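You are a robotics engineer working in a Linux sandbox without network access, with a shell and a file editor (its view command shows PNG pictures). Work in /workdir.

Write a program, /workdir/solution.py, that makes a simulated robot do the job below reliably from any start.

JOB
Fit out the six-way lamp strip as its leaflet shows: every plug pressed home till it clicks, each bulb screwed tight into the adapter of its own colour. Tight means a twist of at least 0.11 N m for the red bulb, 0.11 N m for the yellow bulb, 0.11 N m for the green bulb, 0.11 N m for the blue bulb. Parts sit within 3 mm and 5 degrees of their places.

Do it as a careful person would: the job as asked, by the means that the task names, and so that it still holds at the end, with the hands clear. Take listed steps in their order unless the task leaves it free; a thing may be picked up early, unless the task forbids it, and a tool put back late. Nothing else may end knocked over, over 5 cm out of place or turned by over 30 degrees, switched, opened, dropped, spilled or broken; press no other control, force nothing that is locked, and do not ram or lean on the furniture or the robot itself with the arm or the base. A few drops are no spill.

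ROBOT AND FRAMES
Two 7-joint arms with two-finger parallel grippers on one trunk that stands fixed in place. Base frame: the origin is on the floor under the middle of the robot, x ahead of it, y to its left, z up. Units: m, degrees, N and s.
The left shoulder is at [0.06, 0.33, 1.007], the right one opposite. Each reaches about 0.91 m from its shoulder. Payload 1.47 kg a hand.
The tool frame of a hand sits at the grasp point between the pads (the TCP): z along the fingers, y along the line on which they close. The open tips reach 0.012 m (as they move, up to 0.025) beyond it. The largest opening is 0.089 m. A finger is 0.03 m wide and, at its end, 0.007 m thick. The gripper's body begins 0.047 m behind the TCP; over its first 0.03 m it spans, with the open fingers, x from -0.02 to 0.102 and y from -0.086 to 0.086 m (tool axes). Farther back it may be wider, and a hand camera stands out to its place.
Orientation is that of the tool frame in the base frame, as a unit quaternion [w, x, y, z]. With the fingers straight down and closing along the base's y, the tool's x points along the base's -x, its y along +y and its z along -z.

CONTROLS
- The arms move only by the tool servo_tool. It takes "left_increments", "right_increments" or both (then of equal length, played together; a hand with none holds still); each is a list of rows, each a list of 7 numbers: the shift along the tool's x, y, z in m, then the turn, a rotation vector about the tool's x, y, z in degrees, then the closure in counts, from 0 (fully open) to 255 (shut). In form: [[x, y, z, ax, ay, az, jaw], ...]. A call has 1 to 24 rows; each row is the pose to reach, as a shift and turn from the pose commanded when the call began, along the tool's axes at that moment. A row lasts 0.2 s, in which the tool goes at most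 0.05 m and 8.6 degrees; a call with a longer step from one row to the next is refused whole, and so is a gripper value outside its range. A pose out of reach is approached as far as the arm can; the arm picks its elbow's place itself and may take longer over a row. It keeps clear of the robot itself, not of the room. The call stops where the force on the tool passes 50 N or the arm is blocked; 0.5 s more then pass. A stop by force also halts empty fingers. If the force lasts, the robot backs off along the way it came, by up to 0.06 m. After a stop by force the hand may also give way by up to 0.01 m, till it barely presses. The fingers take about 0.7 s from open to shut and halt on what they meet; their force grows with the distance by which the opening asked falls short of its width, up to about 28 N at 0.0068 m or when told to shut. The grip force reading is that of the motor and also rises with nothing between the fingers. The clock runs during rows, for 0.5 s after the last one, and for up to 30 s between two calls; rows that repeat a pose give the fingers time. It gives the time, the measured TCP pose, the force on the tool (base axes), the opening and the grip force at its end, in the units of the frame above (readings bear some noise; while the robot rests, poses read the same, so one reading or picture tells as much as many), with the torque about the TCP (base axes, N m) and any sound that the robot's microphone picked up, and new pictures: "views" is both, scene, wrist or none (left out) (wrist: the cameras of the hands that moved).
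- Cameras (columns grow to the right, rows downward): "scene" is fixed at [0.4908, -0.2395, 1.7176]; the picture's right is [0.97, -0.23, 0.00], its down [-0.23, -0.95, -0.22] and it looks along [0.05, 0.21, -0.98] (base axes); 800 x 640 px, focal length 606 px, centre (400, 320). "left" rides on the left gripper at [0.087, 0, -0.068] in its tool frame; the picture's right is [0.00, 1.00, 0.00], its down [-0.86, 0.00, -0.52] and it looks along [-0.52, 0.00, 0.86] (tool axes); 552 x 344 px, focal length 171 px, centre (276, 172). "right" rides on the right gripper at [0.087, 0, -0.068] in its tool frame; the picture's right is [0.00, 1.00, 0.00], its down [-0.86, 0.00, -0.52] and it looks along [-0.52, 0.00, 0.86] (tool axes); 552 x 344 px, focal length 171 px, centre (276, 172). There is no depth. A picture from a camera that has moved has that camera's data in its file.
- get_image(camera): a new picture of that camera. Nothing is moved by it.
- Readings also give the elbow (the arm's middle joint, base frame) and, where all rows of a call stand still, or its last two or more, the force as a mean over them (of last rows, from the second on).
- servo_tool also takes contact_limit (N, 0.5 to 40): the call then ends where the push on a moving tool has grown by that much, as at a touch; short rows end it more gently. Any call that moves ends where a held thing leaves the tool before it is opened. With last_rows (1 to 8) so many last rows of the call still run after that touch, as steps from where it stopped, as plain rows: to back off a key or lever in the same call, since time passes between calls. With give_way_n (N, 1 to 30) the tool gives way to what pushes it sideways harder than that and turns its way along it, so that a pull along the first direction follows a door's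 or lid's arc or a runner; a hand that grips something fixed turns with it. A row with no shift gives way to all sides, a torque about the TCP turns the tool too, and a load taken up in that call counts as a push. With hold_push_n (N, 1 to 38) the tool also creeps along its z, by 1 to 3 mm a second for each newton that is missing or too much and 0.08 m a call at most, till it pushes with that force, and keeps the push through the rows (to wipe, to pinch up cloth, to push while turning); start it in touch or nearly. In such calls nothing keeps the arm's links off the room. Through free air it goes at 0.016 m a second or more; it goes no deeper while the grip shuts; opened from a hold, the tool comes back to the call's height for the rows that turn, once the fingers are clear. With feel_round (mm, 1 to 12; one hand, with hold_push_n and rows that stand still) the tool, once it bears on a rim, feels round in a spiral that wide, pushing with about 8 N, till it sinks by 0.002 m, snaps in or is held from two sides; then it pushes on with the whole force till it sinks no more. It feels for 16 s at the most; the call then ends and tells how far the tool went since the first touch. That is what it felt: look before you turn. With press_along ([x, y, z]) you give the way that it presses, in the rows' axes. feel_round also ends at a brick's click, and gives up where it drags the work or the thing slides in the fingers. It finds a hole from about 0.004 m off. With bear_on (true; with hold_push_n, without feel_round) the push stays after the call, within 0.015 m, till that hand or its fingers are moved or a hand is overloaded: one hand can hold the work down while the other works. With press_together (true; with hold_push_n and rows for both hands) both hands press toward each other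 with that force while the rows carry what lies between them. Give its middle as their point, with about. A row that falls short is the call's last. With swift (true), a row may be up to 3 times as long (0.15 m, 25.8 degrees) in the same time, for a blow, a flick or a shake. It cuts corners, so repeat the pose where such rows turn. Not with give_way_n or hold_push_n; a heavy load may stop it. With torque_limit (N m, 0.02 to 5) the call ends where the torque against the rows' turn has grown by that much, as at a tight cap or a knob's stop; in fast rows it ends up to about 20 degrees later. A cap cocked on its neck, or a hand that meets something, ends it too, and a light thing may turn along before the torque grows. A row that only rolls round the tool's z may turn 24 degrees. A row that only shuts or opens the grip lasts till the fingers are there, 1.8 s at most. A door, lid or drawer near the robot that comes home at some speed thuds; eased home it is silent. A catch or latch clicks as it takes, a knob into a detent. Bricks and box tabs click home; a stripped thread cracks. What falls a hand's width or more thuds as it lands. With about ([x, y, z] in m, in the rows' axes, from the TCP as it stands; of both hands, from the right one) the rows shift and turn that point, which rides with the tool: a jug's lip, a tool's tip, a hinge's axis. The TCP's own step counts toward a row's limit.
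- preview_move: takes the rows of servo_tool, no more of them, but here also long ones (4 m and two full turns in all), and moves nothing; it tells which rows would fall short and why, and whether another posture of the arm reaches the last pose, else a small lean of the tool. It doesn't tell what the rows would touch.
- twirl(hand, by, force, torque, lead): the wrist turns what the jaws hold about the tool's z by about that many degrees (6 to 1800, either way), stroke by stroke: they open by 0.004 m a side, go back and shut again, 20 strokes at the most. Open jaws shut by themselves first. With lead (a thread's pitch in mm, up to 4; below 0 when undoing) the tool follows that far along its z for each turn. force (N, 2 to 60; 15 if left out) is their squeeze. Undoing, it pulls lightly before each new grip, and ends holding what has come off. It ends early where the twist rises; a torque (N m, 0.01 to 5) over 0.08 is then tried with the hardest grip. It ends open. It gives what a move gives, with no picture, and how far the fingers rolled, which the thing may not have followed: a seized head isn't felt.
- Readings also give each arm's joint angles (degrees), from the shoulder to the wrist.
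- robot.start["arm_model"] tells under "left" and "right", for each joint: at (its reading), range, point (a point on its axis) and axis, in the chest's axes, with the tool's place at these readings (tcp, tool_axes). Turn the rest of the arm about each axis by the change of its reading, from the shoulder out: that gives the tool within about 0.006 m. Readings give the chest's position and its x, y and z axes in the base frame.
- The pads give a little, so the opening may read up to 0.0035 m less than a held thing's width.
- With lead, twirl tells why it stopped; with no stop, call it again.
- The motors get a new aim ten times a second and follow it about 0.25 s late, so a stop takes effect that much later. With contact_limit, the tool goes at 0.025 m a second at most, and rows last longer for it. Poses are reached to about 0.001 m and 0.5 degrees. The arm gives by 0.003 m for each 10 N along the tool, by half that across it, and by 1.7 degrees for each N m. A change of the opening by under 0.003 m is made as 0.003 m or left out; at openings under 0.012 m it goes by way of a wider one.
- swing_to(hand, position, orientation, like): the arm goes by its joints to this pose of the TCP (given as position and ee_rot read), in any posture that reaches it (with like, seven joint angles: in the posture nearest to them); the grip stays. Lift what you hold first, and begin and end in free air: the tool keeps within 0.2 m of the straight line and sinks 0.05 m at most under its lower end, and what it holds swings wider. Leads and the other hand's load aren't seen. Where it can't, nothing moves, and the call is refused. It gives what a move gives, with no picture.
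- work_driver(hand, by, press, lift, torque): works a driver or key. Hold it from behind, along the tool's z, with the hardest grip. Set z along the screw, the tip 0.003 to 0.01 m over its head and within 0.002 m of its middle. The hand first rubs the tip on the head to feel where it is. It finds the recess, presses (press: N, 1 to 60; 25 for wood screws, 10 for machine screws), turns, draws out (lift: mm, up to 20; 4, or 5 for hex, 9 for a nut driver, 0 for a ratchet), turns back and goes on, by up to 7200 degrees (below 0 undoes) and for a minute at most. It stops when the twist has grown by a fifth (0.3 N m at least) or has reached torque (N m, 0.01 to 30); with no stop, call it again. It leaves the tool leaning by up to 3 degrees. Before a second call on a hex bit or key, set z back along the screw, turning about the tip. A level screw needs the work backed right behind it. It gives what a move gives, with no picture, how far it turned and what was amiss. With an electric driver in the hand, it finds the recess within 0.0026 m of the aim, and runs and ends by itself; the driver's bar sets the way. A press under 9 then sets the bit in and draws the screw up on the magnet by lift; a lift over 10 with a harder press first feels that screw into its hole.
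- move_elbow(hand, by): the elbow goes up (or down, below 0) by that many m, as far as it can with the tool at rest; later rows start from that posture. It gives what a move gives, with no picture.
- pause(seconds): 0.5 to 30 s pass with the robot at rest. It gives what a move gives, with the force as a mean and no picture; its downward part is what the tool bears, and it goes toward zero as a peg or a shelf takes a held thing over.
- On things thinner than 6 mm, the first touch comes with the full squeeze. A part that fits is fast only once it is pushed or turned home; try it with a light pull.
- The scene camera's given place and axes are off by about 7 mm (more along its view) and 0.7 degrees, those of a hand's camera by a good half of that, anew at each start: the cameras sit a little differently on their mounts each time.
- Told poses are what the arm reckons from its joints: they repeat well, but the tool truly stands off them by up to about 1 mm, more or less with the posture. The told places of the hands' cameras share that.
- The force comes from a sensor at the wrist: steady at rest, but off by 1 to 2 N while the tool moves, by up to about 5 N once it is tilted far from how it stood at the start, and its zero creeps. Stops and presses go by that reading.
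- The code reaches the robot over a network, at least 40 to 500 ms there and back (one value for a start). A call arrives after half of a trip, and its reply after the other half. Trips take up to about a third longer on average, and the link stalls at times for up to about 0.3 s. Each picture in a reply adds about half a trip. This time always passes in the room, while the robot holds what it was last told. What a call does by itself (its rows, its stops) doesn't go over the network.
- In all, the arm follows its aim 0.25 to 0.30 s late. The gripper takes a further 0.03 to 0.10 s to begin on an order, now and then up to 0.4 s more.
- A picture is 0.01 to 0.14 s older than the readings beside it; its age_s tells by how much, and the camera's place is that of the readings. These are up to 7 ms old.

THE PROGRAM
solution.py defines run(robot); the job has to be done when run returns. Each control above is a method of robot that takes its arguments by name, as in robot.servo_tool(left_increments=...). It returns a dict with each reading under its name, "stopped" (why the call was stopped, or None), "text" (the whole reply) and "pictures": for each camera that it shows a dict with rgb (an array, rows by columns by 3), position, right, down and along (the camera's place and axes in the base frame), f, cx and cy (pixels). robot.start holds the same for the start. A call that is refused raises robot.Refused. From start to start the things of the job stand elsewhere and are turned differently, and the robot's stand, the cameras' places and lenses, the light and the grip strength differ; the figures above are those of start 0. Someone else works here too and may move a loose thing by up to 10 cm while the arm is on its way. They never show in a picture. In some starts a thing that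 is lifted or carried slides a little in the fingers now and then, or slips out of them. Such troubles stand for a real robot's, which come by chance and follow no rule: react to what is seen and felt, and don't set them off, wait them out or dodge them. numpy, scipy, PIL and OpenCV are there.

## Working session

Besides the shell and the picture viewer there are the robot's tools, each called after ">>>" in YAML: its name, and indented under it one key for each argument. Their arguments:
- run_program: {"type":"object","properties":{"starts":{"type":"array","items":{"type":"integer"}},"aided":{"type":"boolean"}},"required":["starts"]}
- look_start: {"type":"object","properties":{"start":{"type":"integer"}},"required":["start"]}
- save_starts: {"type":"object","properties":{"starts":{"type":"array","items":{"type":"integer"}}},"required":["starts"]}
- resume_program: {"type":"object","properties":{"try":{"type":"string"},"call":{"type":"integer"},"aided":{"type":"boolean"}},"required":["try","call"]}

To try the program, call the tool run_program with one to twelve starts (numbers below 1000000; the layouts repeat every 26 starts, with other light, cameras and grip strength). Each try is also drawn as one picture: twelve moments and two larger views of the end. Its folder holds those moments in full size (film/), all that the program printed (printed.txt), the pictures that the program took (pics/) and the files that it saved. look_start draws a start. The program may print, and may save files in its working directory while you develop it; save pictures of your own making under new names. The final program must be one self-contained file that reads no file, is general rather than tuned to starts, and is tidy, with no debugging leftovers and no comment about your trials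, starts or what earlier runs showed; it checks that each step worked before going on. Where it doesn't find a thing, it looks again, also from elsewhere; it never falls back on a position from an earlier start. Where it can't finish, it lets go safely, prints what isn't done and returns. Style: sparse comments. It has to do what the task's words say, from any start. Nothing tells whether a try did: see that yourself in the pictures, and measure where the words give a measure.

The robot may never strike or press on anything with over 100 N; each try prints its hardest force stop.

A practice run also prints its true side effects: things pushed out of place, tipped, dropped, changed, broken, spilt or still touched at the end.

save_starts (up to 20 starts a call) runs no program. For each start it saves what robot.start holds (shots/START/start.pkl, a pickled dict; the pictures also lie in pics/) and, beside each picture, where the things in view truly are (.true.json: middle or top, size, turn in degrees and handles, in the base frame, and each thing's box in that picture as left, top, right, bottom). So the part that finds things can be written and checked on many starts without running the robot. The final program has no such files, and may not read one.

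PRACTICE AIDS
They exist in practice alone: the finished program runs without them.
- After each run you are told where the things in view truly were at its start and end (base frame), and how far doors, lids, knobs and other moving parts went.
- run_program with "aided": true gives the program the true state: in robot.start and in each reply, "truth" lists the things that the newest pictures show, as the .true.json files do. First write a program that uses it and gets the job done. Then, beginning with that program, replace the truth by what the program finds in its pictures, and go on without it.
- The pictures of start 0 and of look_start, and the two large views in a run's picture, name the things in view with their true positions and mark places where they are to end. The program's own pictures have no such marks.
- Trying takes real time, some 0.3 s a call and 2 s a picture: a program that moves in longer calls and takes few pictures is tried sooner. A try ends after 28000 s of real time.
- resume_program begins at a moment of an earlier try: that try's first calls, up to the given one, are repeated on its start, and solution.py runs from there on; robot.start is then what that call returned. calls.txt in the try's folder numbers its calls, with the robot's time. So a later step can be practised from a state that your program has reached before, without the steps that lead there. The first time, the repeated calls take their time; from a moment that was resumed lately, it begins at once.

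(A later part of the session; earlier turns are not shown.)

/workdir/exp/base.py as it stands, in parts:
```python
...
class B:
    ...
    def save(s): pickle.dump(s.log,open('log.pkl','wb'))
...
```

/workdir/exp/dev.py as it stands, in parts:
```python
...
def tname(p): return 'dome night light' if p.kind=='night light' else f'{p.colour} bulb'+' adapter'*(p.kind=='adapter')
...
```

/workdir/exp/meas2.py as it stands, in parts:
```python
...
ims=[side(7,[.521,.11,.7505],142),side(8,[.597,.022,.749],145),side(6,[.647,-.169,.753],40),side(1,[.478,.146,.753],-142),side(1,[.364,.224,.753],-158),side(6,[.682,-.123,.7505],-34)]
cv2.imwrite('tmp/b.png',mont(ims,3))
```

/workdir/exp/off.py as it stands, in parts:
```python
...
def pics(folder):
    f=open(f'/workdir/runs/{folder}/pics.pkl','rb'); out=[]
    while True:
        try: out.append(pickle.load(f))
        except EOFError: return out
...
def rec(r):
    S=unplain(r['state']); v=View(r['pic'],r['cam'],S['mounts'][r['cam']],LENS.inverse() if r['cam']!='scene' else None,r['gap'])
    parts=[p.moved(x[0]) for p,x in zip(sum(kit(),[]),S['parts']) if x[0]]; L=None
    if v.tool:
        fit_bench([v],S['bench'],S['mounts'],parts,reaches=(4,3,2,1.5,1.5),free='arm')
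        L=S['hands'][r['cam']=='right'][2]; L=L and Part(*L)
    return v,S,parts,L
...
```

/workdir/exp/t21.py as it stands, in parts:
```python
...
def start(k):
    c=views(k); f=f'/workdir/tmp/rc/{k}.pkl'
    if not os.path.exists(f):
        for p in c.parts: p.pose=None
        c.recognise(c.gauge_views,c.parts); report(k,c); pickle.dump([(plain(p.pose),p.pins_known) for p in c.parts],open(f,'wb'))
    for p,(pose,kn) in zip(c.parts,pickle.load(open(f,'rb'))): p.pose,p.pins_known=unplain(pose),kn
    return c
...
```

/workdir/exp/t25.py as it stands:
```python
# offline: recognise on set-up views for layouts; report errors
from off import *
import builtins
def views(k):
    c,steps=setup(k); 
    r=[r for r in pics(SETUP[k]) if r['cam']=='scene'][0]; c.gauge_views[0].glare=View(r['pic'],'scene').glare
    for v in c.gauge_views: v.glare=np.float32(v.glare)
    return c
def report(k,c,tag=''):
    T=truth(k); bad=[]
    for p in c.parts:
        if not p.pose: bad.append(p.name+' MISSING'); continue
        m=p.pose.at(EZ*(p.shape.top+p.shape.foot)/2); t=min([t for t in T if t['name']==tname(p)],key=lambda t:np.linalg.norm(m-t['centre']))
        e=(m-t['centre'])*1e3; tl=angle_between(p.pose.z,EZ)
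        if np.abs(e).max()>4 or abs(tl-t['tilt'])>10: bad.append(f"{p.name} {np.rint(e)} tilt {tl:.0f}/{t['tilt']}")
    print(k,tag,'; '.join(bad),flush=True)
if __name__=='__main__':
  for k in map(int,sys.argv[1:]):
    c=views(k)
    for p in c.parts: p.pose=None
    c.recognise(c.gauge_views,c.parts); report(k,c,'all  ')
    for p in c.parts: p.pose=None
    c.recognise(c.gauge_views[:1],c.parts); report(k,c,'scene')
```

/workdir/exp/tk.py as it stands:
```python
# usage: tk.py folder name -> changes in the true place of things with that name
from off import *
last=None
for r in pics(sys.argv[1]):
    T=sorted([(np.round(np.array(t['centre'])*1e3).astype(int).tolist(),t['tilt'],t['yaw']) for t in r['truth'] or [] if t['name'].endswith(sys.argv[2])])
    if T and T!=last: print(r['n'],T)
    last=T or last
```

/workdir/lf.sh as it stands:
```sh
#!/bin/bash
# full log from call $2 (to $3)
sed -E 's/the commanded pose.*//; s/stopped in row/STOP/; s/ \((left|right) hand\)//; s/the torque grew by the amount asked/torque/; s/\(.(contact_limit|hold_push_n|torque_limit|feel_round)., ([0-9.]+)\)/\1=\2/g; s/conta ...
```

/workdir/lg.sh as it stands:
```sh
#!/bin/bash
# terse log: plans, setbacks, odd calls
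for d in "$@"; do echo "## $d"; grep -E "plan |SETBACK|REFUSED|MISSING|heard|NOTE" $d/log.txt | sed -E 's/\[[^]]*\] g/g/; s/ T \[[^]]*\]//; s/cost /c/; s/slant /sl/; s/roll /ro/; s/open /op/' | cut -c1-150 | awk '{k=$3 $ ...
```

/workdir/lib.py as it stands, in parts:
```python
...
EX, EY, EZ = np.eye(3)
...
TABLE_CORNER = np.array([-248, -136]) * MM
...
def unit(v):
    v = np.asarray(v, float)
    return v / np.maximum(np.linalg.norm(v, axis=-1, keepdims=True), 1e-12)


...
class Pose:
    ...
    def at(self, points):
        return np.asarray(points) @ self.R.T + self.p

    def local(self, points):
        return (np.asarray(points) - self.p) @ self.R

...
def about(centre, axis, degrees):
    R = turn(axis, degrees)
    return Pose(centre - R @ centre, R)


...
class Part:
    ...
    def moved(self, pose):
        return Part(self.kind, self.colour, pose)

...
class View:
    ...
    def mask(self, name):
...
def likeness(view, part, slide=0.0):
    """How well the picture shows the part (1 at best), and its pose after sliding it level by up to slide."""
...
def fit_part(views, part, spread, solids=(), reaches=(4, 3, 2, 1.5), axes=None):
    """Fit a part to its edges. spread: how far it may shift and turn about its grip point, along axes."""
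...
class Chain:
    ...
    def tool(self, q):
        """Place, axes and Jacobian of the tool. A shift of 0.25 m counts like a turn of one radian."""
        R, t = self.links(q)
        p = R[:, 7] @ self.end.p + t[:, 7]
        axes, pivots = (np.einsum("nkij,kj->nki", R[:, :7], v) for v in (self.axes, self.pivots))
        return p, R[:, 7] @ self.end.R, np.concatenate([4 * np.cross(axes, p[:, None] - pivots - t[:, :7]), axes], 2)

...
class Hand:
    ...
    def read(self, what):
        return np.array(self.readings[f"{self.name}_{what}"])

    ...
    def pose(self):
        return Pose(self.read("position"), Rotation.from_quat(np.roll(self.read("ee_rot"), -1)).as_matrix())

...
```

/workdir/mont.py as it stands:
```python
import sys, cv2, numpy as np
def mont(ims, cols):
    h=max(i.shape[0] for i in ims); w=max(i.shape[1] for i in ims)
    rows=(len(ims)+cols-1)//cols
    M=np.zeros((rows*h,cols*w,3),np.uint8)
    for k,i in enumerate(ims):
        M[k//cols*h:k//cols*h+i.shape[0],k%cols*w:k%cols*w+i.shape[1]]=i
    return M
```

```bash
cd /workdir && export PYTHONPATH=$PYTHONPATH:exp OMP_NUM_THREADS=1; sed -i "s/if sys.argv\[2\] in t\['name'\]/if t['name'].endswith(sys.argv[2])/" exp/tk.py; python3 exp/tk.py 034_start60 "yellow bulb"; ./lg.sh runs/034_start60 | grep -v "heard" | tail -42; grep -h "NOTE bore\|NOTE screwed" runs/034*/log.txt | awk '{printf "%s ", ($4=="bore")? $5 : $7"/"$9"/"$11" |"}'
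```

```text
5 [([438, 93, 772], 0, -45.0)]
422 [([439, 93, 811], 0, -44.0)]
426 [([590, 154, 882], 70, 60.0)]
432 [([591, 151, 842], 94, 86.0)]
451 [([590, 156, 883], 84, 90.0)]
453 [([591, 156, 888], 84, 90.0)]
458 [([589, 158, 842], 88, 102.0)]
470 [([583, 157, 842], 83, 97.0)]
478 [([583, 156, 882], 83, 96.0)]
480 [([590, 157, 887], 83, 96.0)]
485 [([587, 158, 842], 92, 105.0)]
496 [([590, 151, 882], 88, 83.0)]
498 [([589, 153, 885], 84, 78.0)]
502 [([583, 159, 899], 140, 141.0)]
508 [([582, 156, 854], 143, 143.0)]
524 [([582, 156, 894], 143, 143.0)]
526 [([585, 157, 901], 143, 143.0)]
534 [([582, 152, 855], 152, 175.0)]
546 [([582, 153, 895], 152, 177.0)]
549 [([584, 150, 901], 143, -179.0)]
554 [([567, 158, 900], 145, -169.0)]
562 [([519, 123, 752], 90, -83.0)]
291 651 NOTE pick yellow adapter right c1.83 END op89 ->14
303 675 plan stand_up 0 yellow adapter right c1.18 sl66 ro0 op53 0.9s
307 682 NOTE pick yellow adapter right c1.13 sl66 d10 op53 ->19
321 710 plan plug_in 30 yellow adapter left c1.03 sl0 ro0 op53 2.0s
321 710 NOTE pick yellow adapter left c1.03 sl0 d11 op53 ->31
342 749 plan stand_up 0 red bulb left c2.06 sl-82 ro-20 op53 0.2s
347 757 SETBACK the blue bulb is not where it was
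350 763 plan stand_up 0 red bulb left c4.47 sl-82 ro-20 op57 1.5s
355 773 NOTE pick red bulb left c2.44 sl-82 d6 op57 ->14
369 797 plan screw 75 red bulb left c0.97 sl0 ro0 op52 0.1s
409 909  NOTE bore 0.170 at -61
410 911 NOTE screwed red bulb 711 sw 75 sl 0 [-0.3  1.5  0.2]
410 911 plan stand_up 0 yellow bulb left c0.34 sl0 ro0 op57 0.6s
415 918 NOTE pick yellow bulb left c0.34 sl0 d10 op57 ->14
422 931 REFUSED swing_to left [ 43   3 -11 153  28 -25 -13] [520.8 132.8 901.7] it found no way ther
429 945 plan screw 75 yellow bulb left c0.77 sl0 ro0 op52 0.1s
432 950 SETBACK the yellow bulb is not where it was
436 956 plan screw 75 yellow bulb left c1.75 sl24 ro0 op52 0.1s
439 961 SETBACK the yellow bulb has moved
442 966 plan stand_up 0 yellow bulb left c1.21 sl12 ro-0 op57 0.8s
442 966 NOTE pick yellow bulb left c1.21 sl12 d10 op57 ->14
456 995 plan screw 75 yellow bulb left c1.00 sl12 ro0 op52 0.1s
458 996 SETBACK the yellow bulb has moved
461 1001 plan stand_up 0 yellow bulb left c1.02 sl-12 ro-0 op57 0.7s
461 1001 NOTE pick yellow bulb left c1.02 sl-12 d10 op57 ->14
467 1015 SETBACK the fingers did not get hold of the yellow bulb
470 1020 plan stand_up 0 yellow bulb left c1.02 sl12 ro-0 op57 0.7s
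470 1020 NOTE pick yellow bulb left c1.02 sl12 d10 op57 ->14
483 1046 plan screw 45 yellow bulb left c1.01 sl12 ro0 op52 0.1s
485 1048 SETBACK the yellow bulb has moved
488 1053 plan stand_up 0 yellow bulb left c1.31 sl12 ro-0 op57 0.8s
488 1053 NOTE pick yellow bulb left c1.31 sl12 d10 op57 ->14
505 1085 plan screw 75 yellow bulb left c1.07 sl-12 ro0 op52 0.1s
508 1090 SETBACK the yellow bulb has moved
512 1096 plan stand_up 0 yellow bulb right c2.06 sl-24 ro-0 op57 0.9s
517 1105 NOTE pick yellow bulb right c0.60 sl24 d11 op57 ->14
529 1130 plan screw 75 yellow bulb left c2.00 sl12 ro0 op52 0.1s
534 1139 SETBACK the yellow bulb has moved
537 1143 plan stand_up 0 yellow bulb left c1.72 sl0 ro0 op57 0.8s
537 1143 NOTE pick yellow bulb left c1.72 sl0 d7 op57 ->14
557 1178 plan screw 75 yellow bulb left c1.03 sl0 ro0 op52 0.1s
562 1184 SETBACK the yellow bulb is not where it was
0.172 709/75/0 | 0.186 713/75/0 | 0.168 710/45/0 | 0.168 709/45/12 | 0.182 711/75/0 | 0.161 711/75/0 | 0.161 708/45/0 | 0.154 710/45/12 | 0.179 712/75/0 | 0.163 711/75/0 | 0.157 709/75/0 | 0.160 710/75/0 | 0.163 712/45/0 | 0.152 711/45/12 | 0.170 711/75/0 | 0.154 711/75/0 | 0.150 709/75/0 | 0.161 710/45/12 | 0.146 711/45/24 | 0.152 709/75/0 | 0.139 708/75/0 | 0.167 712/45/0 | 0.176 712/45/36 | 0.157 712/75/0 | 0.147 711/75/12 | 0.187 712/45/24 | 0.162 711/45/24 | 
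```

```bash
cd /workdir && export PYTHONPATH=$PYTHONPATH:exp OMP_NUM_THREADS=1; W=175 ./lf.sh 034_start56 256 270; W=175 ./lf.sh 034_start60 420 429;  python3 exp/pv.py 034_start56:262,266 034_start60:422,426
```

```text
256 532.9 l swing 0 [299. 87.8 823.9] g 48.4 F [-0.8,-0.2,0.1] T [0.03,-0.11,-0.01] [ 38 -4 9 146 -2 47 -10]
257 533 look 35 drift [-0.1 -0.4 -0.4]
258 535.9 l swing 0 [351.1 72.1 823.4] g 48.4 F [-0.7,0.1,-0.2] T [-0.02,-0.11,-0.01] [ 38 -1 8 145 -16 36 -94]
259 536 look 39 drift [ 0.1 -0.3 -0.1]
259 536 found yellow adapter [320. 64.3 751.9] tilt 90 ERR [ 1. -0.7 1.9] tilt 90 yaw -103.0 pins 168/0
259 536 0.6s
259 536 review yellow adapter [319.9 64.3 751.9] tilt 89 ERR [ 0.9 -0.7 1.9] tilt 90 yaw -103.0 pins 168/0
259 536 inspect yellow adapter [319.9 64.3 751.9] tilt 89 ERR [ 0.9 -0.7 1.9] tilt 90 yaw -103.0 pins -151/89
259 536 NOTE pick yellow adapter left cost 2.53 sl-114 d3 op53 ->14
260 540.1 l servo 1 [351. 72.2 823.5] g 53.2 F [-0.7,0.1,-0.3] T [-0.02,-0.11,-0.02] 
261 542.6 l swing 0 [306.9 58.2 815.2] g 53.2 F [-0.2,0.0,0.2] T [0.0,-0.01,-0.01] [ 46 5 14 139 -32 53 -17]
262 543 look 10 drift [ 0. -0. 0.]
262 543 review yellow adapter [319.9 64.4 751.5] tilt 89 ERR [ 0.9 -0.6 1.5] tilt 90 yaw -103.0 pins -133/89
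263 546.9 l servo 12 cl=6 [319.6 76. 770.9] g 53.2 F [0.0,0.1,-0.3] T [0.01,-0.01,-0.01] 
264 548.6 l servo 1 [319.6 76.1 770.7] g 40.4 F [-0.3,0.3,-0.2] T [-0.02,-0.04,-0.02] 
265 549.9 l servo 3 [318.7 76.7 810.1] g 40.4 F [-0.3,0.5,-0.5] T [-0.06,-0.05,-0.04] 
266 550 look 14 drift [-0. 0. 0.]
266 550 load [-2. -0. 23.2] [-52.1 0. 23.9] yellow adapter [320.1 67.9 790.7] tilt 90 ERR [1.1 2.9 0.7] tilt 90 yaw -11.0 pins -164/89
267 551.8 l swing 0 [369.9 135.2 821.7] g 40.4 F [0.5,0.0,-0.4] T [0.0,0.05,0.02] [ 23 13 9 125 -2 67 -12] heard: thud
268 552 look 27 drift [-0.1 -0.8 -0.4]
268 552 load [-1.7 0.1 22.6] [-52.2 0. 23.5] yellow adapter [373.6 127.7 801. ] tilt 89 ERR [-1.4 0.7 -0. ] tilt 90 yaw 45.0 pins 43/75
269 555.1 l servo 13 cl=3 [369.3 137. 794.6] g 40.4 F [0.1,0.0,-0.2] T [0.01,-0.01,0.0] STOP 11: force; 
269 555 lower -> -1.4
270 556.2 l servo 1 [369.3 137. 794.6] g 47.6 F [-0.1,0.0,-0.2] T [0.02,0.0,-0.01] 
420 929.1 l servo 1 [438.7 94.1 802. ] g 44.0 F [-0.8,-0.3,0.4] T [0.06,-0.11,0.01] 
421 931.3 l servo 3 [438.9 94.7 841.6] g 44.0 F [-0.7,-0.4,0.0] T [0.06,-0.1,0.0] 
422 931 look 69 drift [-0.8 -0.3 -0.1]
422 931 load [ 1.2 -0. 13.8] [ 53.9 -0.2 -19.3] yellow bulb [435.2 108.1 822.3] tilt 70 ERR [-3.8 15.1 11.3] tilt 0 yaw -44.0 pins 10/-14
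422 931 REFUSED swing_to left [ 43 3 -11 153 28 -25 -13] [520.8 132.8 901.7] it found no way ther
423 934.5 l swing 0 [500. 122.3 901.3] g 44.0 F [-1.7,-0.8,1.0] T [0.11,-0.1,0.12] [ 38 -4 -8 150 24 -2 -23]
424 936.4 l swing 0 [541.8 142.9 901.3] g 44.0 F [-0.8,-0.4,0.1] T [0.01,0.01,0.07] [ 49 16 -12 151 35 -45 -6]
425 937.7 l swing 0 [561.4 154.4 892. ] g 44.0 F [-1.0,-0.3,0.2] T [-0.01,0.04,0.05] [ 48 30 -12 145 37 -62 2]
426 938 look 41 drift [-0.3 0.1 -0.3]
426 938 load [ 0.9 0.1 14.3] [ 54. -0.4 -19. ] yellow bulb [575.1 155.5 872.2] tilt 0 ERR [-14.9 1.5 -9.8] tilt 70 yaw 60.0 pins 75/-0
427 942.5 l servo 17 cl=3 [561.6 153.9 863.3] g 44.0 F [-0.8,0.0,0.3] T [-0.03,0.06,0.01] 
427 942 lower -> -4.8
428 943.7 l servo 1 [561.6 153.9 863.4] g 52.4 F [-0.8,0.0,0.6] T [-0.02,0.06,0.01] 
429 945.1 l servo 3 [561.6 154. 913.5] g 52.4 F [-0.8,-0.1,0.4] T [-0.02,0.03,0.02] 
429 945 == checkpoint
429 945 plan screw 75 yellow bulb left cost 0.77 slant 0 roll 0 open 52 0.1s
```

View /workdir/tmp/a.png

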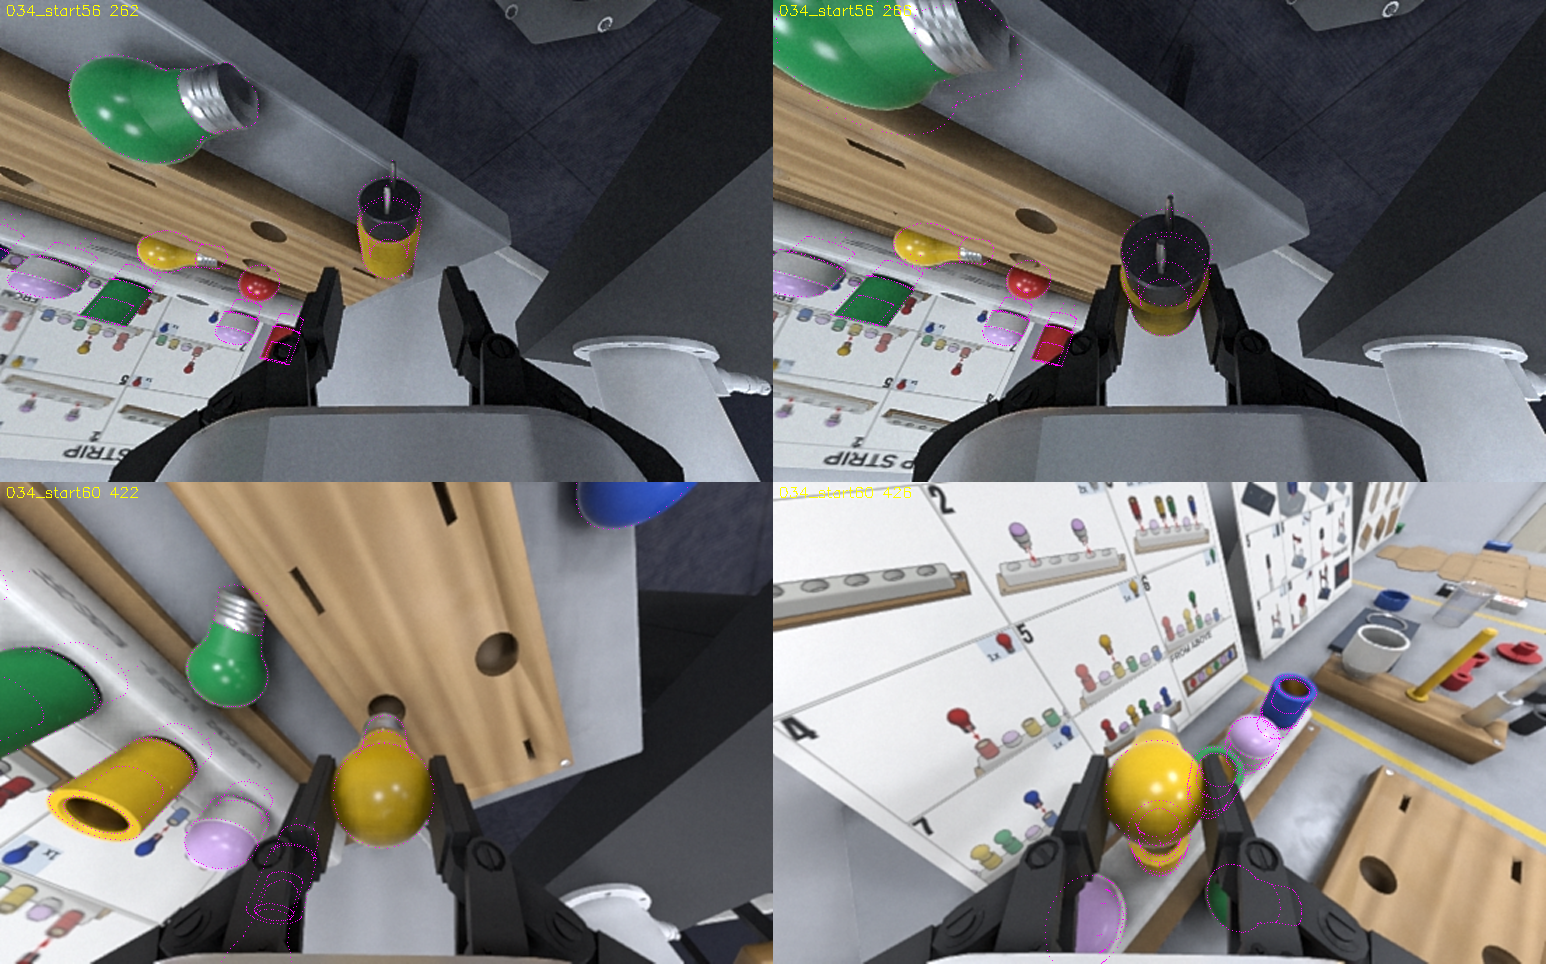

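```bash
cd /workdir && export PYTHONPATH=$PYTHONPATH:exp OMP_NUM_THREADS=1; cat exp/mv.py; python3 exp/mv.py runs/034* runs/031* runs/030* 2>&1 | cut -c1-220 | tail -40
```

```text
# usage: mv.py folder.. : things that moved while not being handled
from off import *
for f in sys.argv[1:]:
    f=f.replace('runs/',''); R=pics(f); last={}; log=open(f'/workdir/runs/{f}/log.txt').read().split('\n')
    picks=[(int(l.split()[0]),l) for l in log if 'NOTE pick' in l or 'plan screw_in' in l]
    for r in R:
        for t in r['truth'] or []:
            n=t['name']
            if not('bulb' in n): continue
            cur=(np.array(t['centre']),t['yaw'],t['tilt'],r['n'])
            if n in last and (np.abs(last[n][0]-cur[0]).max()>.0015 or abs(wrap(last[n][1]-cur[1]))>4):
                pk=[l for k,l in picks if k<r['n']]; pk=pk[-1] if pk else ''
                pk2=[l for k,l in picks if k<=last[n][3]]; pk2=pk2[-1] if pk2 else ''
                nm=n.replace('bulb adapter','adapter')
                if nm+' ' not in pk and nm+' ' not in pk2 and last[n][2]>20: print(f,n,last[n][3],'->',r['n'],last[n][0]*1e3,(cur[0]-last[n][0])*1e3,'yaw',last[n][1],cur[1],'|',pk[:70])
            last[n]=cur
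034_start52 green bulb adapter 65 -> 69 [ 682. -123.  750.] [ 3. -1.  1.] yaw -34.0 -34.0 | 62 140 NOTE pick night light right cost 3.64 sl-90 d-0 op55 ->14
034_start54 yellow bulb 79 -> 83 [498. 110. 749.] [-3. -3.  0.] yaw -49.0 -91.0 | 74 152 NOTE pick night light right cost 0.90 sl58 d10 op59 ->19
034_start56 yellow bulb 241 -> 245 [558. 115. 749.] [ 7. 13.  0.] yaw 147.0 78.0 | 235 487 NOTE pick green adapter left cost 1.07 sl0 d11 op53 ->31
034_start56 yellow bulb 245 -> 247 [565. 128. 749.] [ -9. -16.   0.] yaw 78.0 -171.0 | 235 487 NOTE pick green adapter left cost 1.07 sl0 d11 op53 ->31
034_start56 green bulb 262 -> 266 [405. -19. 749.] [ -2. -13.   0.] yaw 176.0 -117.0 | 259 536 NOTE pick yellow adapter left cost 2.53 sl-114 d3 op53 ->14
034_start56 green bulb 266 -> 268 [403. -32. 749.] [-215.  115. -684.] yaw -117.0 -13.0 | 259 536 NOTE pick yellow adapter left cost 2.53 sl-114 d3 op53 ->14
034_start58 blue bulb 152 -> 156 [610. -52. 749.] [-7. -6.  0.] yaw -51.0 -114.0 | 148 290 NOTE pick yellow adapter right cost 0.89 sl0 d11 op53 ->31
034_start58 blue bulb 156 -> 158 [603. -58. 749.] [-6. -7.  0.] yaw -114.0 -122.0 | 148 290 NOTE pick yellow adapter right cost 0.89 sl0 d11 op53 ->31
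034_start60 blue bulb 197 -> 201 [389. -50. 749.] [-13. -12.   0.] yaw -53.0 -123.0 | 191 438 NOTE pick red adapter left cost 0.74 sl0 d11 op53 ->31
034_start60 blue bulb 201 -> 204 [376. -62. 749.] [-3. -4.  0.] yaw -123.0 -124.0 | 191 438 NOTE pick red adapter left cost 0.74 sl0 d11 op53 ->31
034_start60 green bulb 554 -> 562 [542.  77. 749.] [ 1. -2.  0.] yaw -141.0 -142.0 | 537 1143 NOTE pick yellow bulb left cost 1.72 sl0 d7 op57 ->14
034_start72 blue bulb 18 -> 22 [ 705. -299.  749.] [-3.  2.  0.] yaw 56.0 98.0 | 15 55 NOTE pick blue adapter right cost 6.83 sl-78 d-5 op46 ->14
034_start72 blue bulb adapter 44 -> 51 [ 562. -117.  775.] [ 56. -75.   0.] yaw -135.0 28.0 | 47 130 NOTE pick night light right cost 1.13 sl0 d5 op59 ->31
034_start72 green bulb 62 -> 66 [ 393. -124.  749.] [-10. -10.   0.] yaw -50.0 -119.0 | 59 162 NOTE pick night light left cost 1.82 sl0 d7 op59 ->31
034_start72 green bulb 66 -> 68 [ 383. -134.  749.] [-4. -5.  0.] yaw -119.0 -121.0 | 59 162 NOTE pick night light left cost 1.82 sl0 d7 op59 ->31
031_start33 yellow bulb 239 -> 243 [ 437. -109.  749.] [-11.  -5.   0.] yaw -67.0 -134.0 | 236 473 NOTE pick yellow adapter left cost 0.52 sl0 d11 op53 ->31
031_start33 yellow bulb 243 -> 245 [ 426. -114.  749.] [-7. -5.  0.] yaw -134.0 -138.0 | 236 473 NOTE pick yellow adapter left cost 0.52 sl0 d11 op53 ->31
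031_start35 red bulb 53 -> 57 [342.  29. 749.] [-18.  -3.   0.] yaw -87.0 -158.0 | 48 112 NOTE pick night light left cost 1.00 sl0 d6 op59 ->31
031_start35 red bulb 57 -> 59 [324.  26. 749.] [-4. -1.  0.] yaw -158.0 -159.0 | 48 112 NOTE pick night light left cost 1.00 sl0 d6 op59 ->31
031_start35 yellow bulb 191 -> 195 [483. 178. 773.] [-26.  -1.   0.] yaw 19.0 150.0 | 187 402 NOTE pick yellow adapter left cost 0.78 sl90 d11 op53 ->14
031_start70 green bulb 38 -> 42 [612.  63. 749.] [-3. -1.  0.] yaw -65.0 -106.0 | 35 96 NOTE pick yellow adapter left cost 6.16 sl114 d-3 op46 ->14
031_start70 red bulb adapter 183 -> 187 [397.  -5. 750.] [-60.  65.   1.] yaw 135.0 -138.0 | 178 372 NOTE pick yellow adapter left cost 0.87 sl0 d10 op53 ->31
030_start31 red bulb 110 -> 114 [537.  30. 749.] [-8. -9.  0.] yaw -44.0 -110.0 | 105 221 NOTE pick red adapter right cost 0.74 sl0 d11 op53 ->31
030_start31 red bulb 114 -> 116 [529.  21. 749.] [-4. -6.  0.] yaw -110.0 -115.0 | 105 221 NOTE pick red adapter right cost 0.74 sl0 d11 op53 ->31
030_start44 green bulb 18 -> 22 [612.  63. 749.] [-3. -1.  0.] yaw -65.0 -106.0 | 15 51 NOTE pick yellow adapter left cost 5.86 sl102 d-0 op46 ->14
030_start44 red bulb 171 -> 175 [462. -79. 749.] [-12.  -4.   0.] yaw 110.0 178.0 | 168 363 NOTE pick red adapter left cost 1.73 sl82 d10 op53 ->19
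030_start44 red bulb 175 -> 179 [450. -83. 749.] [ 803. -254. -730.] yaw 178.0 -53.0 | 168 363 NOTE pick red adapter left cost 1.73 sl82 d10 op53 ->19
030_start48 blue bulb 215 -> 219 [ 550. -234.  749.] [-15.   9.   0.] yaw 64.0 134.0 | 212 465 NOTE pick yellow adapter left cost 2.45 END op89 ->14
030_start48 blue bulb 219 -> 222 [ 535. -225.  749.] [-3.  2.  0.] yaw 134.0 135.0 | 212 465 NOTE pick yellow adapter left cost 2.45 END op89 ->14
```

```bash
cd /workdir && export PYTHONPATH=$PYTHONPATH:exp OMP_NUM_THREADS=1; cat > exp/t31.py <<'EOF'
from off import *
r=[r for r in pics('034_start60') if r['n']==422][0]
v,S,parts,load=rec(r); tool=v.drift@v.tool
print(load.centre*1e3,load.pose.z)
for by in range(-84,85,12):
    g=load.moved(tool@about(load.centre,EY,by)@load.pose)
    f=fit_part([v],g,[0.003,0.0003,0.003,.03,.08,.03],(),(8,6,4,3,2,1.5),tool.R)
    z=tool.R.T@f.pose.z
    print(by,'like %.2f'%likeness(v,g)[0],'fit %.2f like %.2f'%(f.score,likeness(v,f)[0]),tool.local(f.centre)*1e3,round(np.degrees(np.arctan2(z[0],-z[2]))))
Image.fromarray(np.hstack([np.uint8(np.clip(v.rgb,0,255))[100:300,180:380],np.uint8(255*np.repeat(v.mask('yellow')[100:300,180:380,None],3,2))])).resize((1200,600)).save('tmp/b.png')
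EOF
python3 exp/t31.py
```

```text
[ 0.2 -0.  13.4] [ 0. -0. -1.]
-84 like 0.68 fit 0.60 like 0.75 [ 0.8 -0.7 13.6] 79
-72 like 0.70 fit 0.84 like 0.75 [ 1.1 -0.7 13.4] 70
-60 like 0.70 fit 0.73 like 0.75 [ 0.9 -0.6 13.5] 61
-48 like 0.70 fit 0.75 like 0.75 [ 0.8 -0.6 13.6] 48
-36 like 0.70 fit 0.80 like 0.75 [ 0.9 -0.7 13.5] 36
-24 like 0.70 fit 0.75 like 0.75 [ 0.8 -0.7 13.6] 23
-12 like 0.71 fit 0.70 like 0.82 [ 1.  -0.7 13.5] -1
0 like 0.78 fit 0.71 like 0.82 [ 0.8 -0.7 13.6] -2
12 like 0.74 fit 0.72 like 0.82 [ 0.6 -0.7 13.7] -2
24 like 0.69 fit 0.75 like 0.82 [ 0.5 -0.7 13.8] -3
36 like 0.67 fit 0.57 like 0.72 [ 0.7 -0.7 13.6] -27
48 like 0.66 fit 0.47 like 0.69 [ 0.5 -0.7 13.7] -47
60 like 0.68 fit 0.57 like 0.74 [ 0.2 -0.7 13.9] -67
72 like 0.70 fit 0.58 like 0.74 [ 0.5 -0.7 13.7] -68
84 like 0.67 fit 0.52 like 0.71 [ 0.7 -0.6 13.7] -84
```

View /workdir/tmp/b.png

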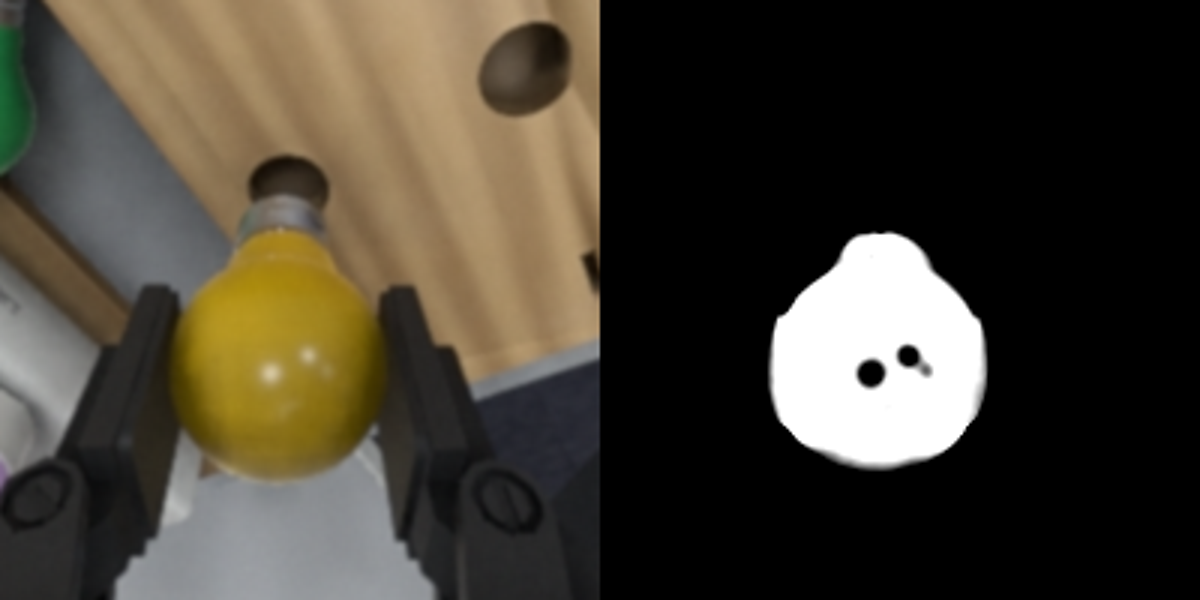

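```bash
cd /workdir && export PYTHONPATH=$PYTHONPATH:exp OMP_NUM_THREADS=1; cat > exp/t32.py <<'EOF'
# collect in-hand bulb pictures whose believed pose agrees with the truth
from off import *
out=[]
for f in sorted(glob.glob('/workdir/runs/03[014]_*')):
    f=os.path.basename(f)
    for r in pics(f):
        L=r['state']['hands'][r['cam']=='right'][2]
        if r['cam']=='scene' or not L or L[0]!='bulb': continue
        v,S,parts,load=rec(r)
        if load.endwise: continue
        m=(v.drift@v.tool@load.pose).at(EZ*load.shape.top/2)
        T=[t for t in r['truth'] if t['name']==tname(load)]
        if not T: continue
        e=np.linalg.norm(m-T[0]['centre']); z=load.pose.z
        if e<.004: r['truth']=None; out.append((f,r))
        print(f[-2:],r['n'],load.colour[0],round(np.degrees(np.arctan2(z[0],-z[2]))),'%.0f'%(e*1e3),end=' | ')
pickle.dump(out,open('/workdir/tmp/bulbs.pkl','wb')); print(len(out))
EOF
python3 exp/t32.py | tail -c 2600
```

```text
27 351 r -58 1 | 27 354 r -58 3 | 27 431 y -66 1 | 27 434 y -66 2 | 27 489 g -50 2 | 27 493 g -52 2 | 27 563 b 74 2 | 27 567 b 73 1 | 27 579 b -12 0 | 27 582 b -12 2 | 31 300 r -66 1 | 31 303 r -66 2 | 31 363 y -74 2 | 31 366 y -74 1 | 31 432 g -74 1 | 31 437 g -75 1 | 31 561 b -66 0 | 31 565 b -67 2 | 48 40 g 78 2 | 48 43 g 78 1 | 48 336 r 12 1 | 48 339 r 11 1 | 48 392 y -66 2 | 48 395 y -67 2 | 48 465 g -66 1 | 48 468 g -66 2 | 48 562 b -82 2 | 48 565 b -82 2 | 33 28 g 66 1 | 33 32 g 67 2 | 33 49 g 67 3 | 33 68 g 67 2 | 33 459 r -66 2 | 33 463 r -66 2 | 33 520 y -66 2 | 33 523 y -66 1 | 33 580 g -58 1 | 33 584 g -58 2 | 33 659 b -66 1 | 33 663 b -66 1 | 35 377 r -74 0 | 35 380 r -74 2 | 35 435 y -74 1 | 35 440 y -74 0 | 35 494 g 0 1 | 35 497 g -1 1 | 35 571 b -82 1 | 35 574 b -82 1 | 40 416 r -66 1 | 40 419 r -67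 1 | 40 474 y -82 2 | 40 478 y -82 1 | 40 549 g -74 1 | 40 552 g -73 0 | 40 624 b -74 1 | 40 627 b -75 2 | 70 22 r 66 1 | 70 26 r 66 1 | 70 312 r 0 4 | 70 315 r -1 1 | 70 389 y -66 1 | 70 392 y -66 2 | 70 466 g -66 1 | 70 469 g -66 1 | 70 557 b -66 1 | 70 560 b -66 1 | 52 288 r -82 1 | 52 291 r -82 2 | 52 346 y -82 0 | 52 350 y -82 1 | 52 404 g -74 2 | 52 407 g -74 2 | 52 498 b -74 2 | 52 501 b -74 1 | 54 349 r -82 2 | 54 352 r -82 6 | 54 358 r -103 0 | 54 431 y -66 1 | 54 434 y -66 0 | 54 487 g 0 0 | 54 490 g -1 1 | 54 574 b -66 2 | 54 577 b -67 0 | 56 24 b -78 3 | 56 26 b -78 3 | 56 346 r -66 1 | 56 351 r -79 2 | 56 428 y -58 1 | 56 431 y -58 1 | 58 316 r -66 2 | 58 320 r -66 1 | 58 389 y -74 1 | 58 392 y -74 2 | 58 450 g -74 1 | 58 453 g -75 5 | 58 455 g -65 2 | 58 541 b -66 1 | 58 544 b -67 1 | 60 363 r -82 2 | 60 366 r -84 1 | 60 422 y 0 2 | 60 426 y 70 17 | 60 451 y 12 22 | 60 453 y 12 22 | 60 478 y 12 21 | 60 480 y 12 20 | 60 496 y 12 23 | 60 498 y 7 20 | 60 502 y 71 27 | 60 524 y 24 30 | 60 526 y 24 30 | 60 546 y 0 31 | 60 549 y -10 30 | 60 554 y 62 28 | 62 303 r -90 1 | 62 305 r -91 1 | 62 319 r -66 1 | 62 322 r -66 1 | 62 375 y -82 1 | 62 378 y -83 2 | 62 438 g -74 1 | 62 441 g -74 1 | 62 512 b -82 2 | 62 517 b -82 1 | 64 288 r -66 4 | 64 292 r -77 1 | 64 348 y 0 1 | 64 351 y 0 0 | 64 403 g -58 4 | 64 406 g -70 1 | 64 491 b -66 0 | 64 494 b -66 1 | 72 307 r -82 1 | 72 311 r -83 1 | 72 369 y -82 1 | 72 374 y -82 2 | 72 430 g -82 1 | 72 433 g -82 1 | 72 524 b -66 1 | 72 527 b -67 0 | 123
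```

```bash
cd /workdir && export PYTHONPATH=$PYTHONPATH:exp OMP_NUM_THREADS=1; cat > exp/t33.py <<'EOF'
from t21 import *
for k in range(26):
    c=start(k); o=[]
    for p in c.parts:
        if p.kind=='bulb' and p.pose and not p.upright:
            s=unit(np.cross(EZ,p.pose.z))
            def gap(a,b):
                pts=np.vstack([p.centre+np.outer([-a,a],s),p.pose.at(.005*EZ)+np.outer([-b,b],s)])
                return (c.bench.rack.local(pts)[:,:2]-TABLE_CORNER).min()*1e3
            if gap(.03,.018)<30: o.append(f'{p.colour[0]} {gap(0,0):.0f}/{gap(.03,.018):.0f}')
    print(k,o,'upright',sum(p.upright for p in c.parts if p.pose),'' if all(p.pose for p in c.parts) else 'miss')
EOF
python3 exp/t33.py 2>&1 | grep "^[0-9]"
```

```text
0 ['r 23/6', 'g 35/16'] upright 1 
1 ['r 41/11', 'g 5/-22'] upright 1 
2 [] upright 1 
3 ['b 29/4'] upright 2 
4 ['g 3/-10'] upright 1 
5 ['y 32/7', 'g 16/3', 'b 12/12'] upright 0 
6 ['r 7/-8', 'g 18/-1'] upright 1 
7 ['r 55/25', 'y 22/5', 'g -24/-37'] upright 1 
8 ['r 4/-10', 'b 37/12'] upright 1 
9 ['r 42/12', 'y 11/-12'] upright 1 
10 ['y 21/4', 'g 44/16'] upright 0 
11 ['g 15/-1', 'b 28/-1'] upright 1 
12 ['g 13/12'] upright 1 
13 ['g -25/-28'] upright 0 
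14 ['r 24/2'] upright 1 
15 ['r 15/6', 'y 40/12', 'g 32/5'] upright 0 
16 ['r 19/3'] upright 1 miss
17 ['r 14/8', 'g 38/9'] upright 1 
18 ['r 15/-12'] upright 1 
19 ['y -3/-12'] upright 2 
20 ['g 39/12'] upright 0 
21 ['y 29/-1', 'g 31/8'] upright 2 
22 ['y 11/-16'] upright 2 
23 ['r -24/-27', 'g 35/5'] upright 0 
24 [] upright 1 
25 ['g 9/-5'] upright 2 
```

```bash
cd /workdir && export PYTHONPATH=$PYTHONPATH:exp OMP_NUM_THREADS=1; cat > exp/t34.py <<'EOF'
from off import *
data=pickle.load(open('/workdir/tmp/bulbs.pkl','rb')); out=[]
for f,r in data[int(sys.argv[1])::2]:
    v,S,parts,load=rec(r); tool=v.drift@v.tool
    def sl(p): z=tool.R.T@p.pose.z; return np.degrees(np.arctan2(z[0],-z[2]))
    def fit(by,sw): return fit_part([v],load.moved(tool@about(load.centre,EY,by)@load.pose),[0.003,0.0003,0.003,.03,sw,.03],(),(8,6,4,3,2,1.5),tool.R)
    ref=fit(0,.08); rows=[]
    for by in range(-84,85,12):
        p=fit(by,.08); rows.append((sl(p),p.score,likeness(v,p)[0],np.linalg.norm(p.centre-ref.centre)))
    out.append((f[-2:],r['n'],load.colour,sl(ref),sl(load.moved(tool@load.pose)),np.array(rows)))
pickle.dump(out,open(f'/workdir/tmp/bf{sys.argv[1]}.pkl','wb'))
EOF
python3 exp/t34.py 0 & python3 exp/t34.py 1; wait
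cat > exp/t35.py <<'EOF'
import pickle,numpy as np
D=sum((pickle.load(open(f'/workdir/tmp/bf{k}.pkl','rb')) for k in (0,1)),[])
for we,wl in ((1,.5),(1,1),(1,2),(.5,2),(.25,2),(0,2)):
    M=[]
    for f,n,c,ref,pri,R in D:
        if ref>20: continue
        k=we*R[:,1]+wl*R[:,2]-5*R[:,3]; near=np.abs(R[:,0]-ref)<6
        M.append(((k[near].max()-k[~near].max())/(we+wl),f,n,c[0],round(ref),round(R[~near][k[~near].argmax(),0])))
    M.sort(); print(we,wl,'median %.3f'%M[len(M)//2][0],[('%.3f'%m[0],*m[1:]) for m in M[:5]])
print([(f,n,round(ref),round(pri)) for f,n,c,ref,pri,R in D if abs(ref-pri)>4])
EOF
python3 exp/t35.py
```

```text
1 0.5 median 0.194 [('-0.047', '48', 339, 'r', 10, 59), ('-0.042', '60', 422, 'y', -2, 70), ('-0.026', '70', 315, 'r', -2, 20), ('-0.014', '35', 494, 'g', -2, 69), ('-0.006', '64', 348, 'y', -1, 36)]
1 1 median 0.169 [('-0.037', '48', 339, 'r', 10, 59), ('-0.015', '60', 422, 'y', -2, 70), ('-0.003', '70', 315, 'r', -2, 20), ('0.003', '35', 494, 'g', -2, 69), ('0.013', '64', 348, 'y', -1, 36)]
1 2 median 0.142 [('-0.026', '48', 339, 'r', 10, 59), ('0.000', '56', 428, 'y', -59, -66), ('0.004', '48', 336, 'r', 10, 68), ('0.011', '60', 422, 'y', -2, 70), ('0.019', '35', 494, 'g', -2, 69)]
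0.5 2 median 0.117 [('-0.017', '48', 339, 'r', 10, 59), ('-0.013', '56', 428, 'y', -59, -66), ('-0.004', '48', 336, 'r', 10, 68), ('0.015', '52', 407, 'g', -75, -131), ('0.015', '27', 354, 'r', -56, -46)]
0.25 2 median 0.096 [('-0.022', '56', 428, 'y', -59, -66), ('-0.018', '72', 433, 'g', -83, -143), ('-0.013', '52', 407, 'g', -75, -131), ('-0.012', '48', 339, 'r', 10, 59), ('-0.010', '48', 336, 'r', 10, 68)]
0 2 median 0.070 [('-0.083', '35', 574, 'b', -83, -142), ('-0.070', '62', 378, 'y', -83, -174), ('-0.065', '72', 433, 'g', -83, -143), ('-0.054', '52', 501, 'b', -75, -149), ('-0.048', '52', 407, 'g', -75, -131)]
[('33', 49, 72, 67), ('33', 32, 72, 67), ('70', 26, 73, 66), ('56', 346, -78, -66), ('64', 403, -68, -58)]
```

```bash
cd /workdir && cat > exp/t36.py <<'EOF'
import glob,re,collections,sys
H=collections.defaultdict(list)
for f in sorted(glob.glob(sys.argv[1])):
    L=open(f+'/log.txt').read().split('\n'); kind=None
    for i,l in enumerate(L):
        if 'NOTE pick' in l: kind=l.split('->')[1]+('b' if 'bulb' in l else 'p')
        if ' lower ->' in l and kind and not kind.startswith('31'):
            H[kind].append((float(l.split()[-1]),'stopped' in L[i-1],f[-2:],l.split()[0]))
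for k,v in H.items():
    s=[x[0] for x in v if x[1]]; print(k,len(v),'stopped %.1f..%.1f'%(min(s),sorted(s)[-1]),'high',[(x[0],x[2],x[3]) for x in v if x[0]>2],'free',[(x[0],x[2],x[3]) for x in v if not x[1]])
EOF
python3 exp/t36.py 'runs/03[014]*'
```

```text
14p 40 stopped -2.6..18.8 high [(18.8, '27', '206'), (3.7, '27', '261'), (5.5, '58', '180')] free []
19p 90 stopped -2.1..15.6 high [(2.5, '27', '72'), (3.0, '27', '224'), (2.4, '44', '44'), (15.6, '44', '220'), (15.4, '44', '222'), (2.9, '35', '46'), (2.1, '52', '91'), (2.7, '60', '33')] free [(-4.0, '33', '300'), (-4.3, '40', '268'), (-3.9, '60', '149'), (-3.9, '62', '128')]
14b 81 stopped -1.1..10.4 high [(7.4, '31', '304'), (10.4, '31', '306'), (2.3, '72', '375')] free [(-4.8, '60', '427'), (-3.9, '60', '454'), (-5.1, '60', '481'), (-4.6, '60', '503'), (-4.7, '60', '527'), (-4.8, '60', '555')]
23b 17 stopped 3.0..22.7 high [(4.0, '27', '568'), (21.6, '33', '33'), (17.0, '33', '35'), (22.2, '33', '37'), (8.1, '33', '39'), (22.7, '33', '41'), (20.6, '33', '43'), (21.5, '33', '45'), (20.3, '33', '50'), (16.4, '33', '52'), (21.5, '33', '54'), (7.7, '33', '56'), (22.1, '33', '58'), (19.7, '33', '60'), (20.8, '33', '62'), (5.2, '33', '69'), (3.0, '70', '27')] free []
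```

```bash
cd /workdir && W=175 ./lf.sh 034_start60 143 150;  W=175 ./lf.sh 034_start62 124 129; W=175 ./lf.sh 030_start31 302 310;  W=175 ./lf.sh 030_start27 204 207
```

```text
143 331.3 r servo 1 [ 522.5 -207.8 766.1] g 40.3 F [-1.0,-0.6,1.0] T [-0.01,-0.13,-0.06] 
144 332.6 r servo 3 [ 522.4 -207.8 806.5] g 40.3 F [-0.7,-0.4,0.1] T [0.0,-0.09,-0.06] 
145 333 look 4 drift [0. 0. 0.]
145 333 load [-8.2 -0. 21.6] [ 52.6 -0.1 -22.8] blue adapter [ 513.3 -171.9 790.4] tilt 90 ERR [ 0.3 3.1 -0.6] tilt 90 yaw -171.0 pins -155/88
146 336.0 r swing 0 [ 536.7 -102.3 866.4] g 40.3 F [-1.3,0.7,-0.1] T [-0.08,-0.1,-0.1] [ 37 11 -2 143 41 -16 18]
147 337.8 r swing 0 [543.5 -30.9 842.5] g 40.3 F [-1.7,0.5,-0.3] T [-0.03,-0.06,-0.13] [ 53 40 -3 132 45 -59 -5]
148 338 look 100 drift [ 0.5 -0.2 0.3]
148 338 load [-10. -0.1 23.1] [ 52.7 -0.2 -22.5] blue adapter [560.4 -27.5 803.8] tilt 0 ERR [ 1.4 1.5 -4.2] tilt 0 yaw 178.0 pins -180/0
149 342.7 r servo 18 cl=3 [542.3 -30.7 810.3] g 40.3 F [-1.7,0.6,1.9] T [-0.03,-0.08,-0.16] 
149 343 lower -> -3.9
150 344.5 r servo 1 [542.2 -30.9 809.3] g 47.6 F [-1.4,0.8,0.4] T [-0.05,-0.02,-0.16] 
124 240 look 2 drift [0. 0. 0.]
124 240 load [-1. 0. 13.2] [ 52.5 0. -23.1] blue adapter [ 673.6 -346.8 790.7] tilt 90 ERR [ 0.6 -0.8 -0.3] tilt 90 yaw 47.0 pins 48/89
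124 240 REFUSED swing_to right [ -8 27 7 136 -47 -40 -17] [ 601.4 -179.2 862.4] it found no way ther
125 242.8 r swing 0 [ 615.8 -215.3 862.7] g 40.8 F [0.3,-0.2,-0.5] T [-0.07,0.05,0.0] [-10 19 11 135 -42 -19 -41]
126 244.6 r swing 0 [ 585.8 -143.7 832.2] g 40.8 F [-0.2,-0.4,-0.5] T [-0.09,0.03,-0.03] [ -8 41 9 134 -46 -58 0]
127 245 look 126 drift [ 0.1 0. -0.2]
127 245 load [-3.6 -0. 15. ] [ 52.6 0.1 -22.8] blue adapter [ 594.5 -135.1 802.8] tilt 1 ERR [ 0.5 0.9 -4.2] tilt 0 yaw -133.0 pins -135/0
128 248.8 r servo 17 cl=3 [ 585.9 -143.8 801.8] g 40.8 F [-0.2,-0.6,0.9] T [-0.15,0.04,-0.03] 
128 249 lower -> -3.9
129 249.8 r servo 1 [ 585.9 -143.7 801.8] g 48.3 F [-0.2,-0.3,0.0] T [-0.11,0.03,-0.02] 
302 579.2 r swing 0 [559.2 91.5 894.2] g 43.7 F [-1.4,-0.5,-1.7] T [0.23,-0.02,-0.21] [12 40 14 92 69 63 55]
303 579 look 10 drift [0. 0. 0.]
303 579 load [ 2.7 0.2 12.6] [-52.4 0.3 -23.2] red bulb [556.9 101.8 871. ] tilt 0 ERR [ 1.9 -2.2 0. ] tilt 2 yaw -109.0 pins -165/-0
304 582.5 r servo 17 cl=3 [559.8 92.5 878.6] g 43.7 F [-1.3,-0.7,-0.9] T [0.25,-0.02,-0.23] STOP 11: force; 
304 582 lower -> 7.4
305 583.3 r servo 1 [558.3 92.9 887.4] g 43.7 F [-1.4,-0.3,-1.7] T [0.22,-0.03,-0.22] 
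306 585.5 r servo 15 cl=3 [557.8 95.5 881.6] g 43.7 F [-0.9,-1.2,-1.1] T [0.18,-0.07,-0.23] STOP 8: force; 
306 586 lower -> 10.4
307 586.4 r servo 1 [557. 96.9 888.5] g 43.7 F [-1.3,-0.4,-1.7] T [0.21,-0.02,-0.2] 
308 589.7 r servo 15 cl=3 [560.4 89.3 871.3] g 43.7 F [0.5,-0.1,-2.9] T [0.22,-0.19,-0.26] STOP 13: force; 
308 590 lower -> 0.1
309 590.8 r servo 1 [559.5 89.3 872.2] g 52.4 F [-1.4,-0.4,-1.5] T [0.23,-0.02,-0.21] 
310 592.1 r servo 3 [559.4 89.3 922.7] g 52.4 F [-1.1,-0.1,-1.5] T [0.22,-0.02,-0.18] 
310 592 == checkpoint
310 592 plan g 75 red bulb right cost 0.92 slant 0 roll 0 open 52 0.1s
204 406.6 r swing 0 [ 413.3 -173.6 802.9] g 80.9 F [0.0,0.3,0.2] T [-0.06,0.0,-0.01] [ 17 0 7 150 -5 26 28]
205 407 look 34 drift [-0.3 0. 0. ]
205 407 load [ 0.5 -20.5 3.7] [ 0. -57.3 0.1] blue adapter [ 413. -172.3 799.3] tilt 90 ERR [-4. 1.7 17.3] tilt 92 yaw 174.0 pins 179/75
206 408.4 r servo 13 cl=3 [ 414.1 -172.6 796.3] g 80.9 F [0.1,0.0,1.4] T [-0.02,0.08,0.0] STOP 3: force; 
206 408 lower -> 18.8
207 409.4 r servo 1 [ 413.6 -173.3 796.1] g 87.7 F [0.4,0.2,0.4] T [-0.03,0.06,0.0] 
```

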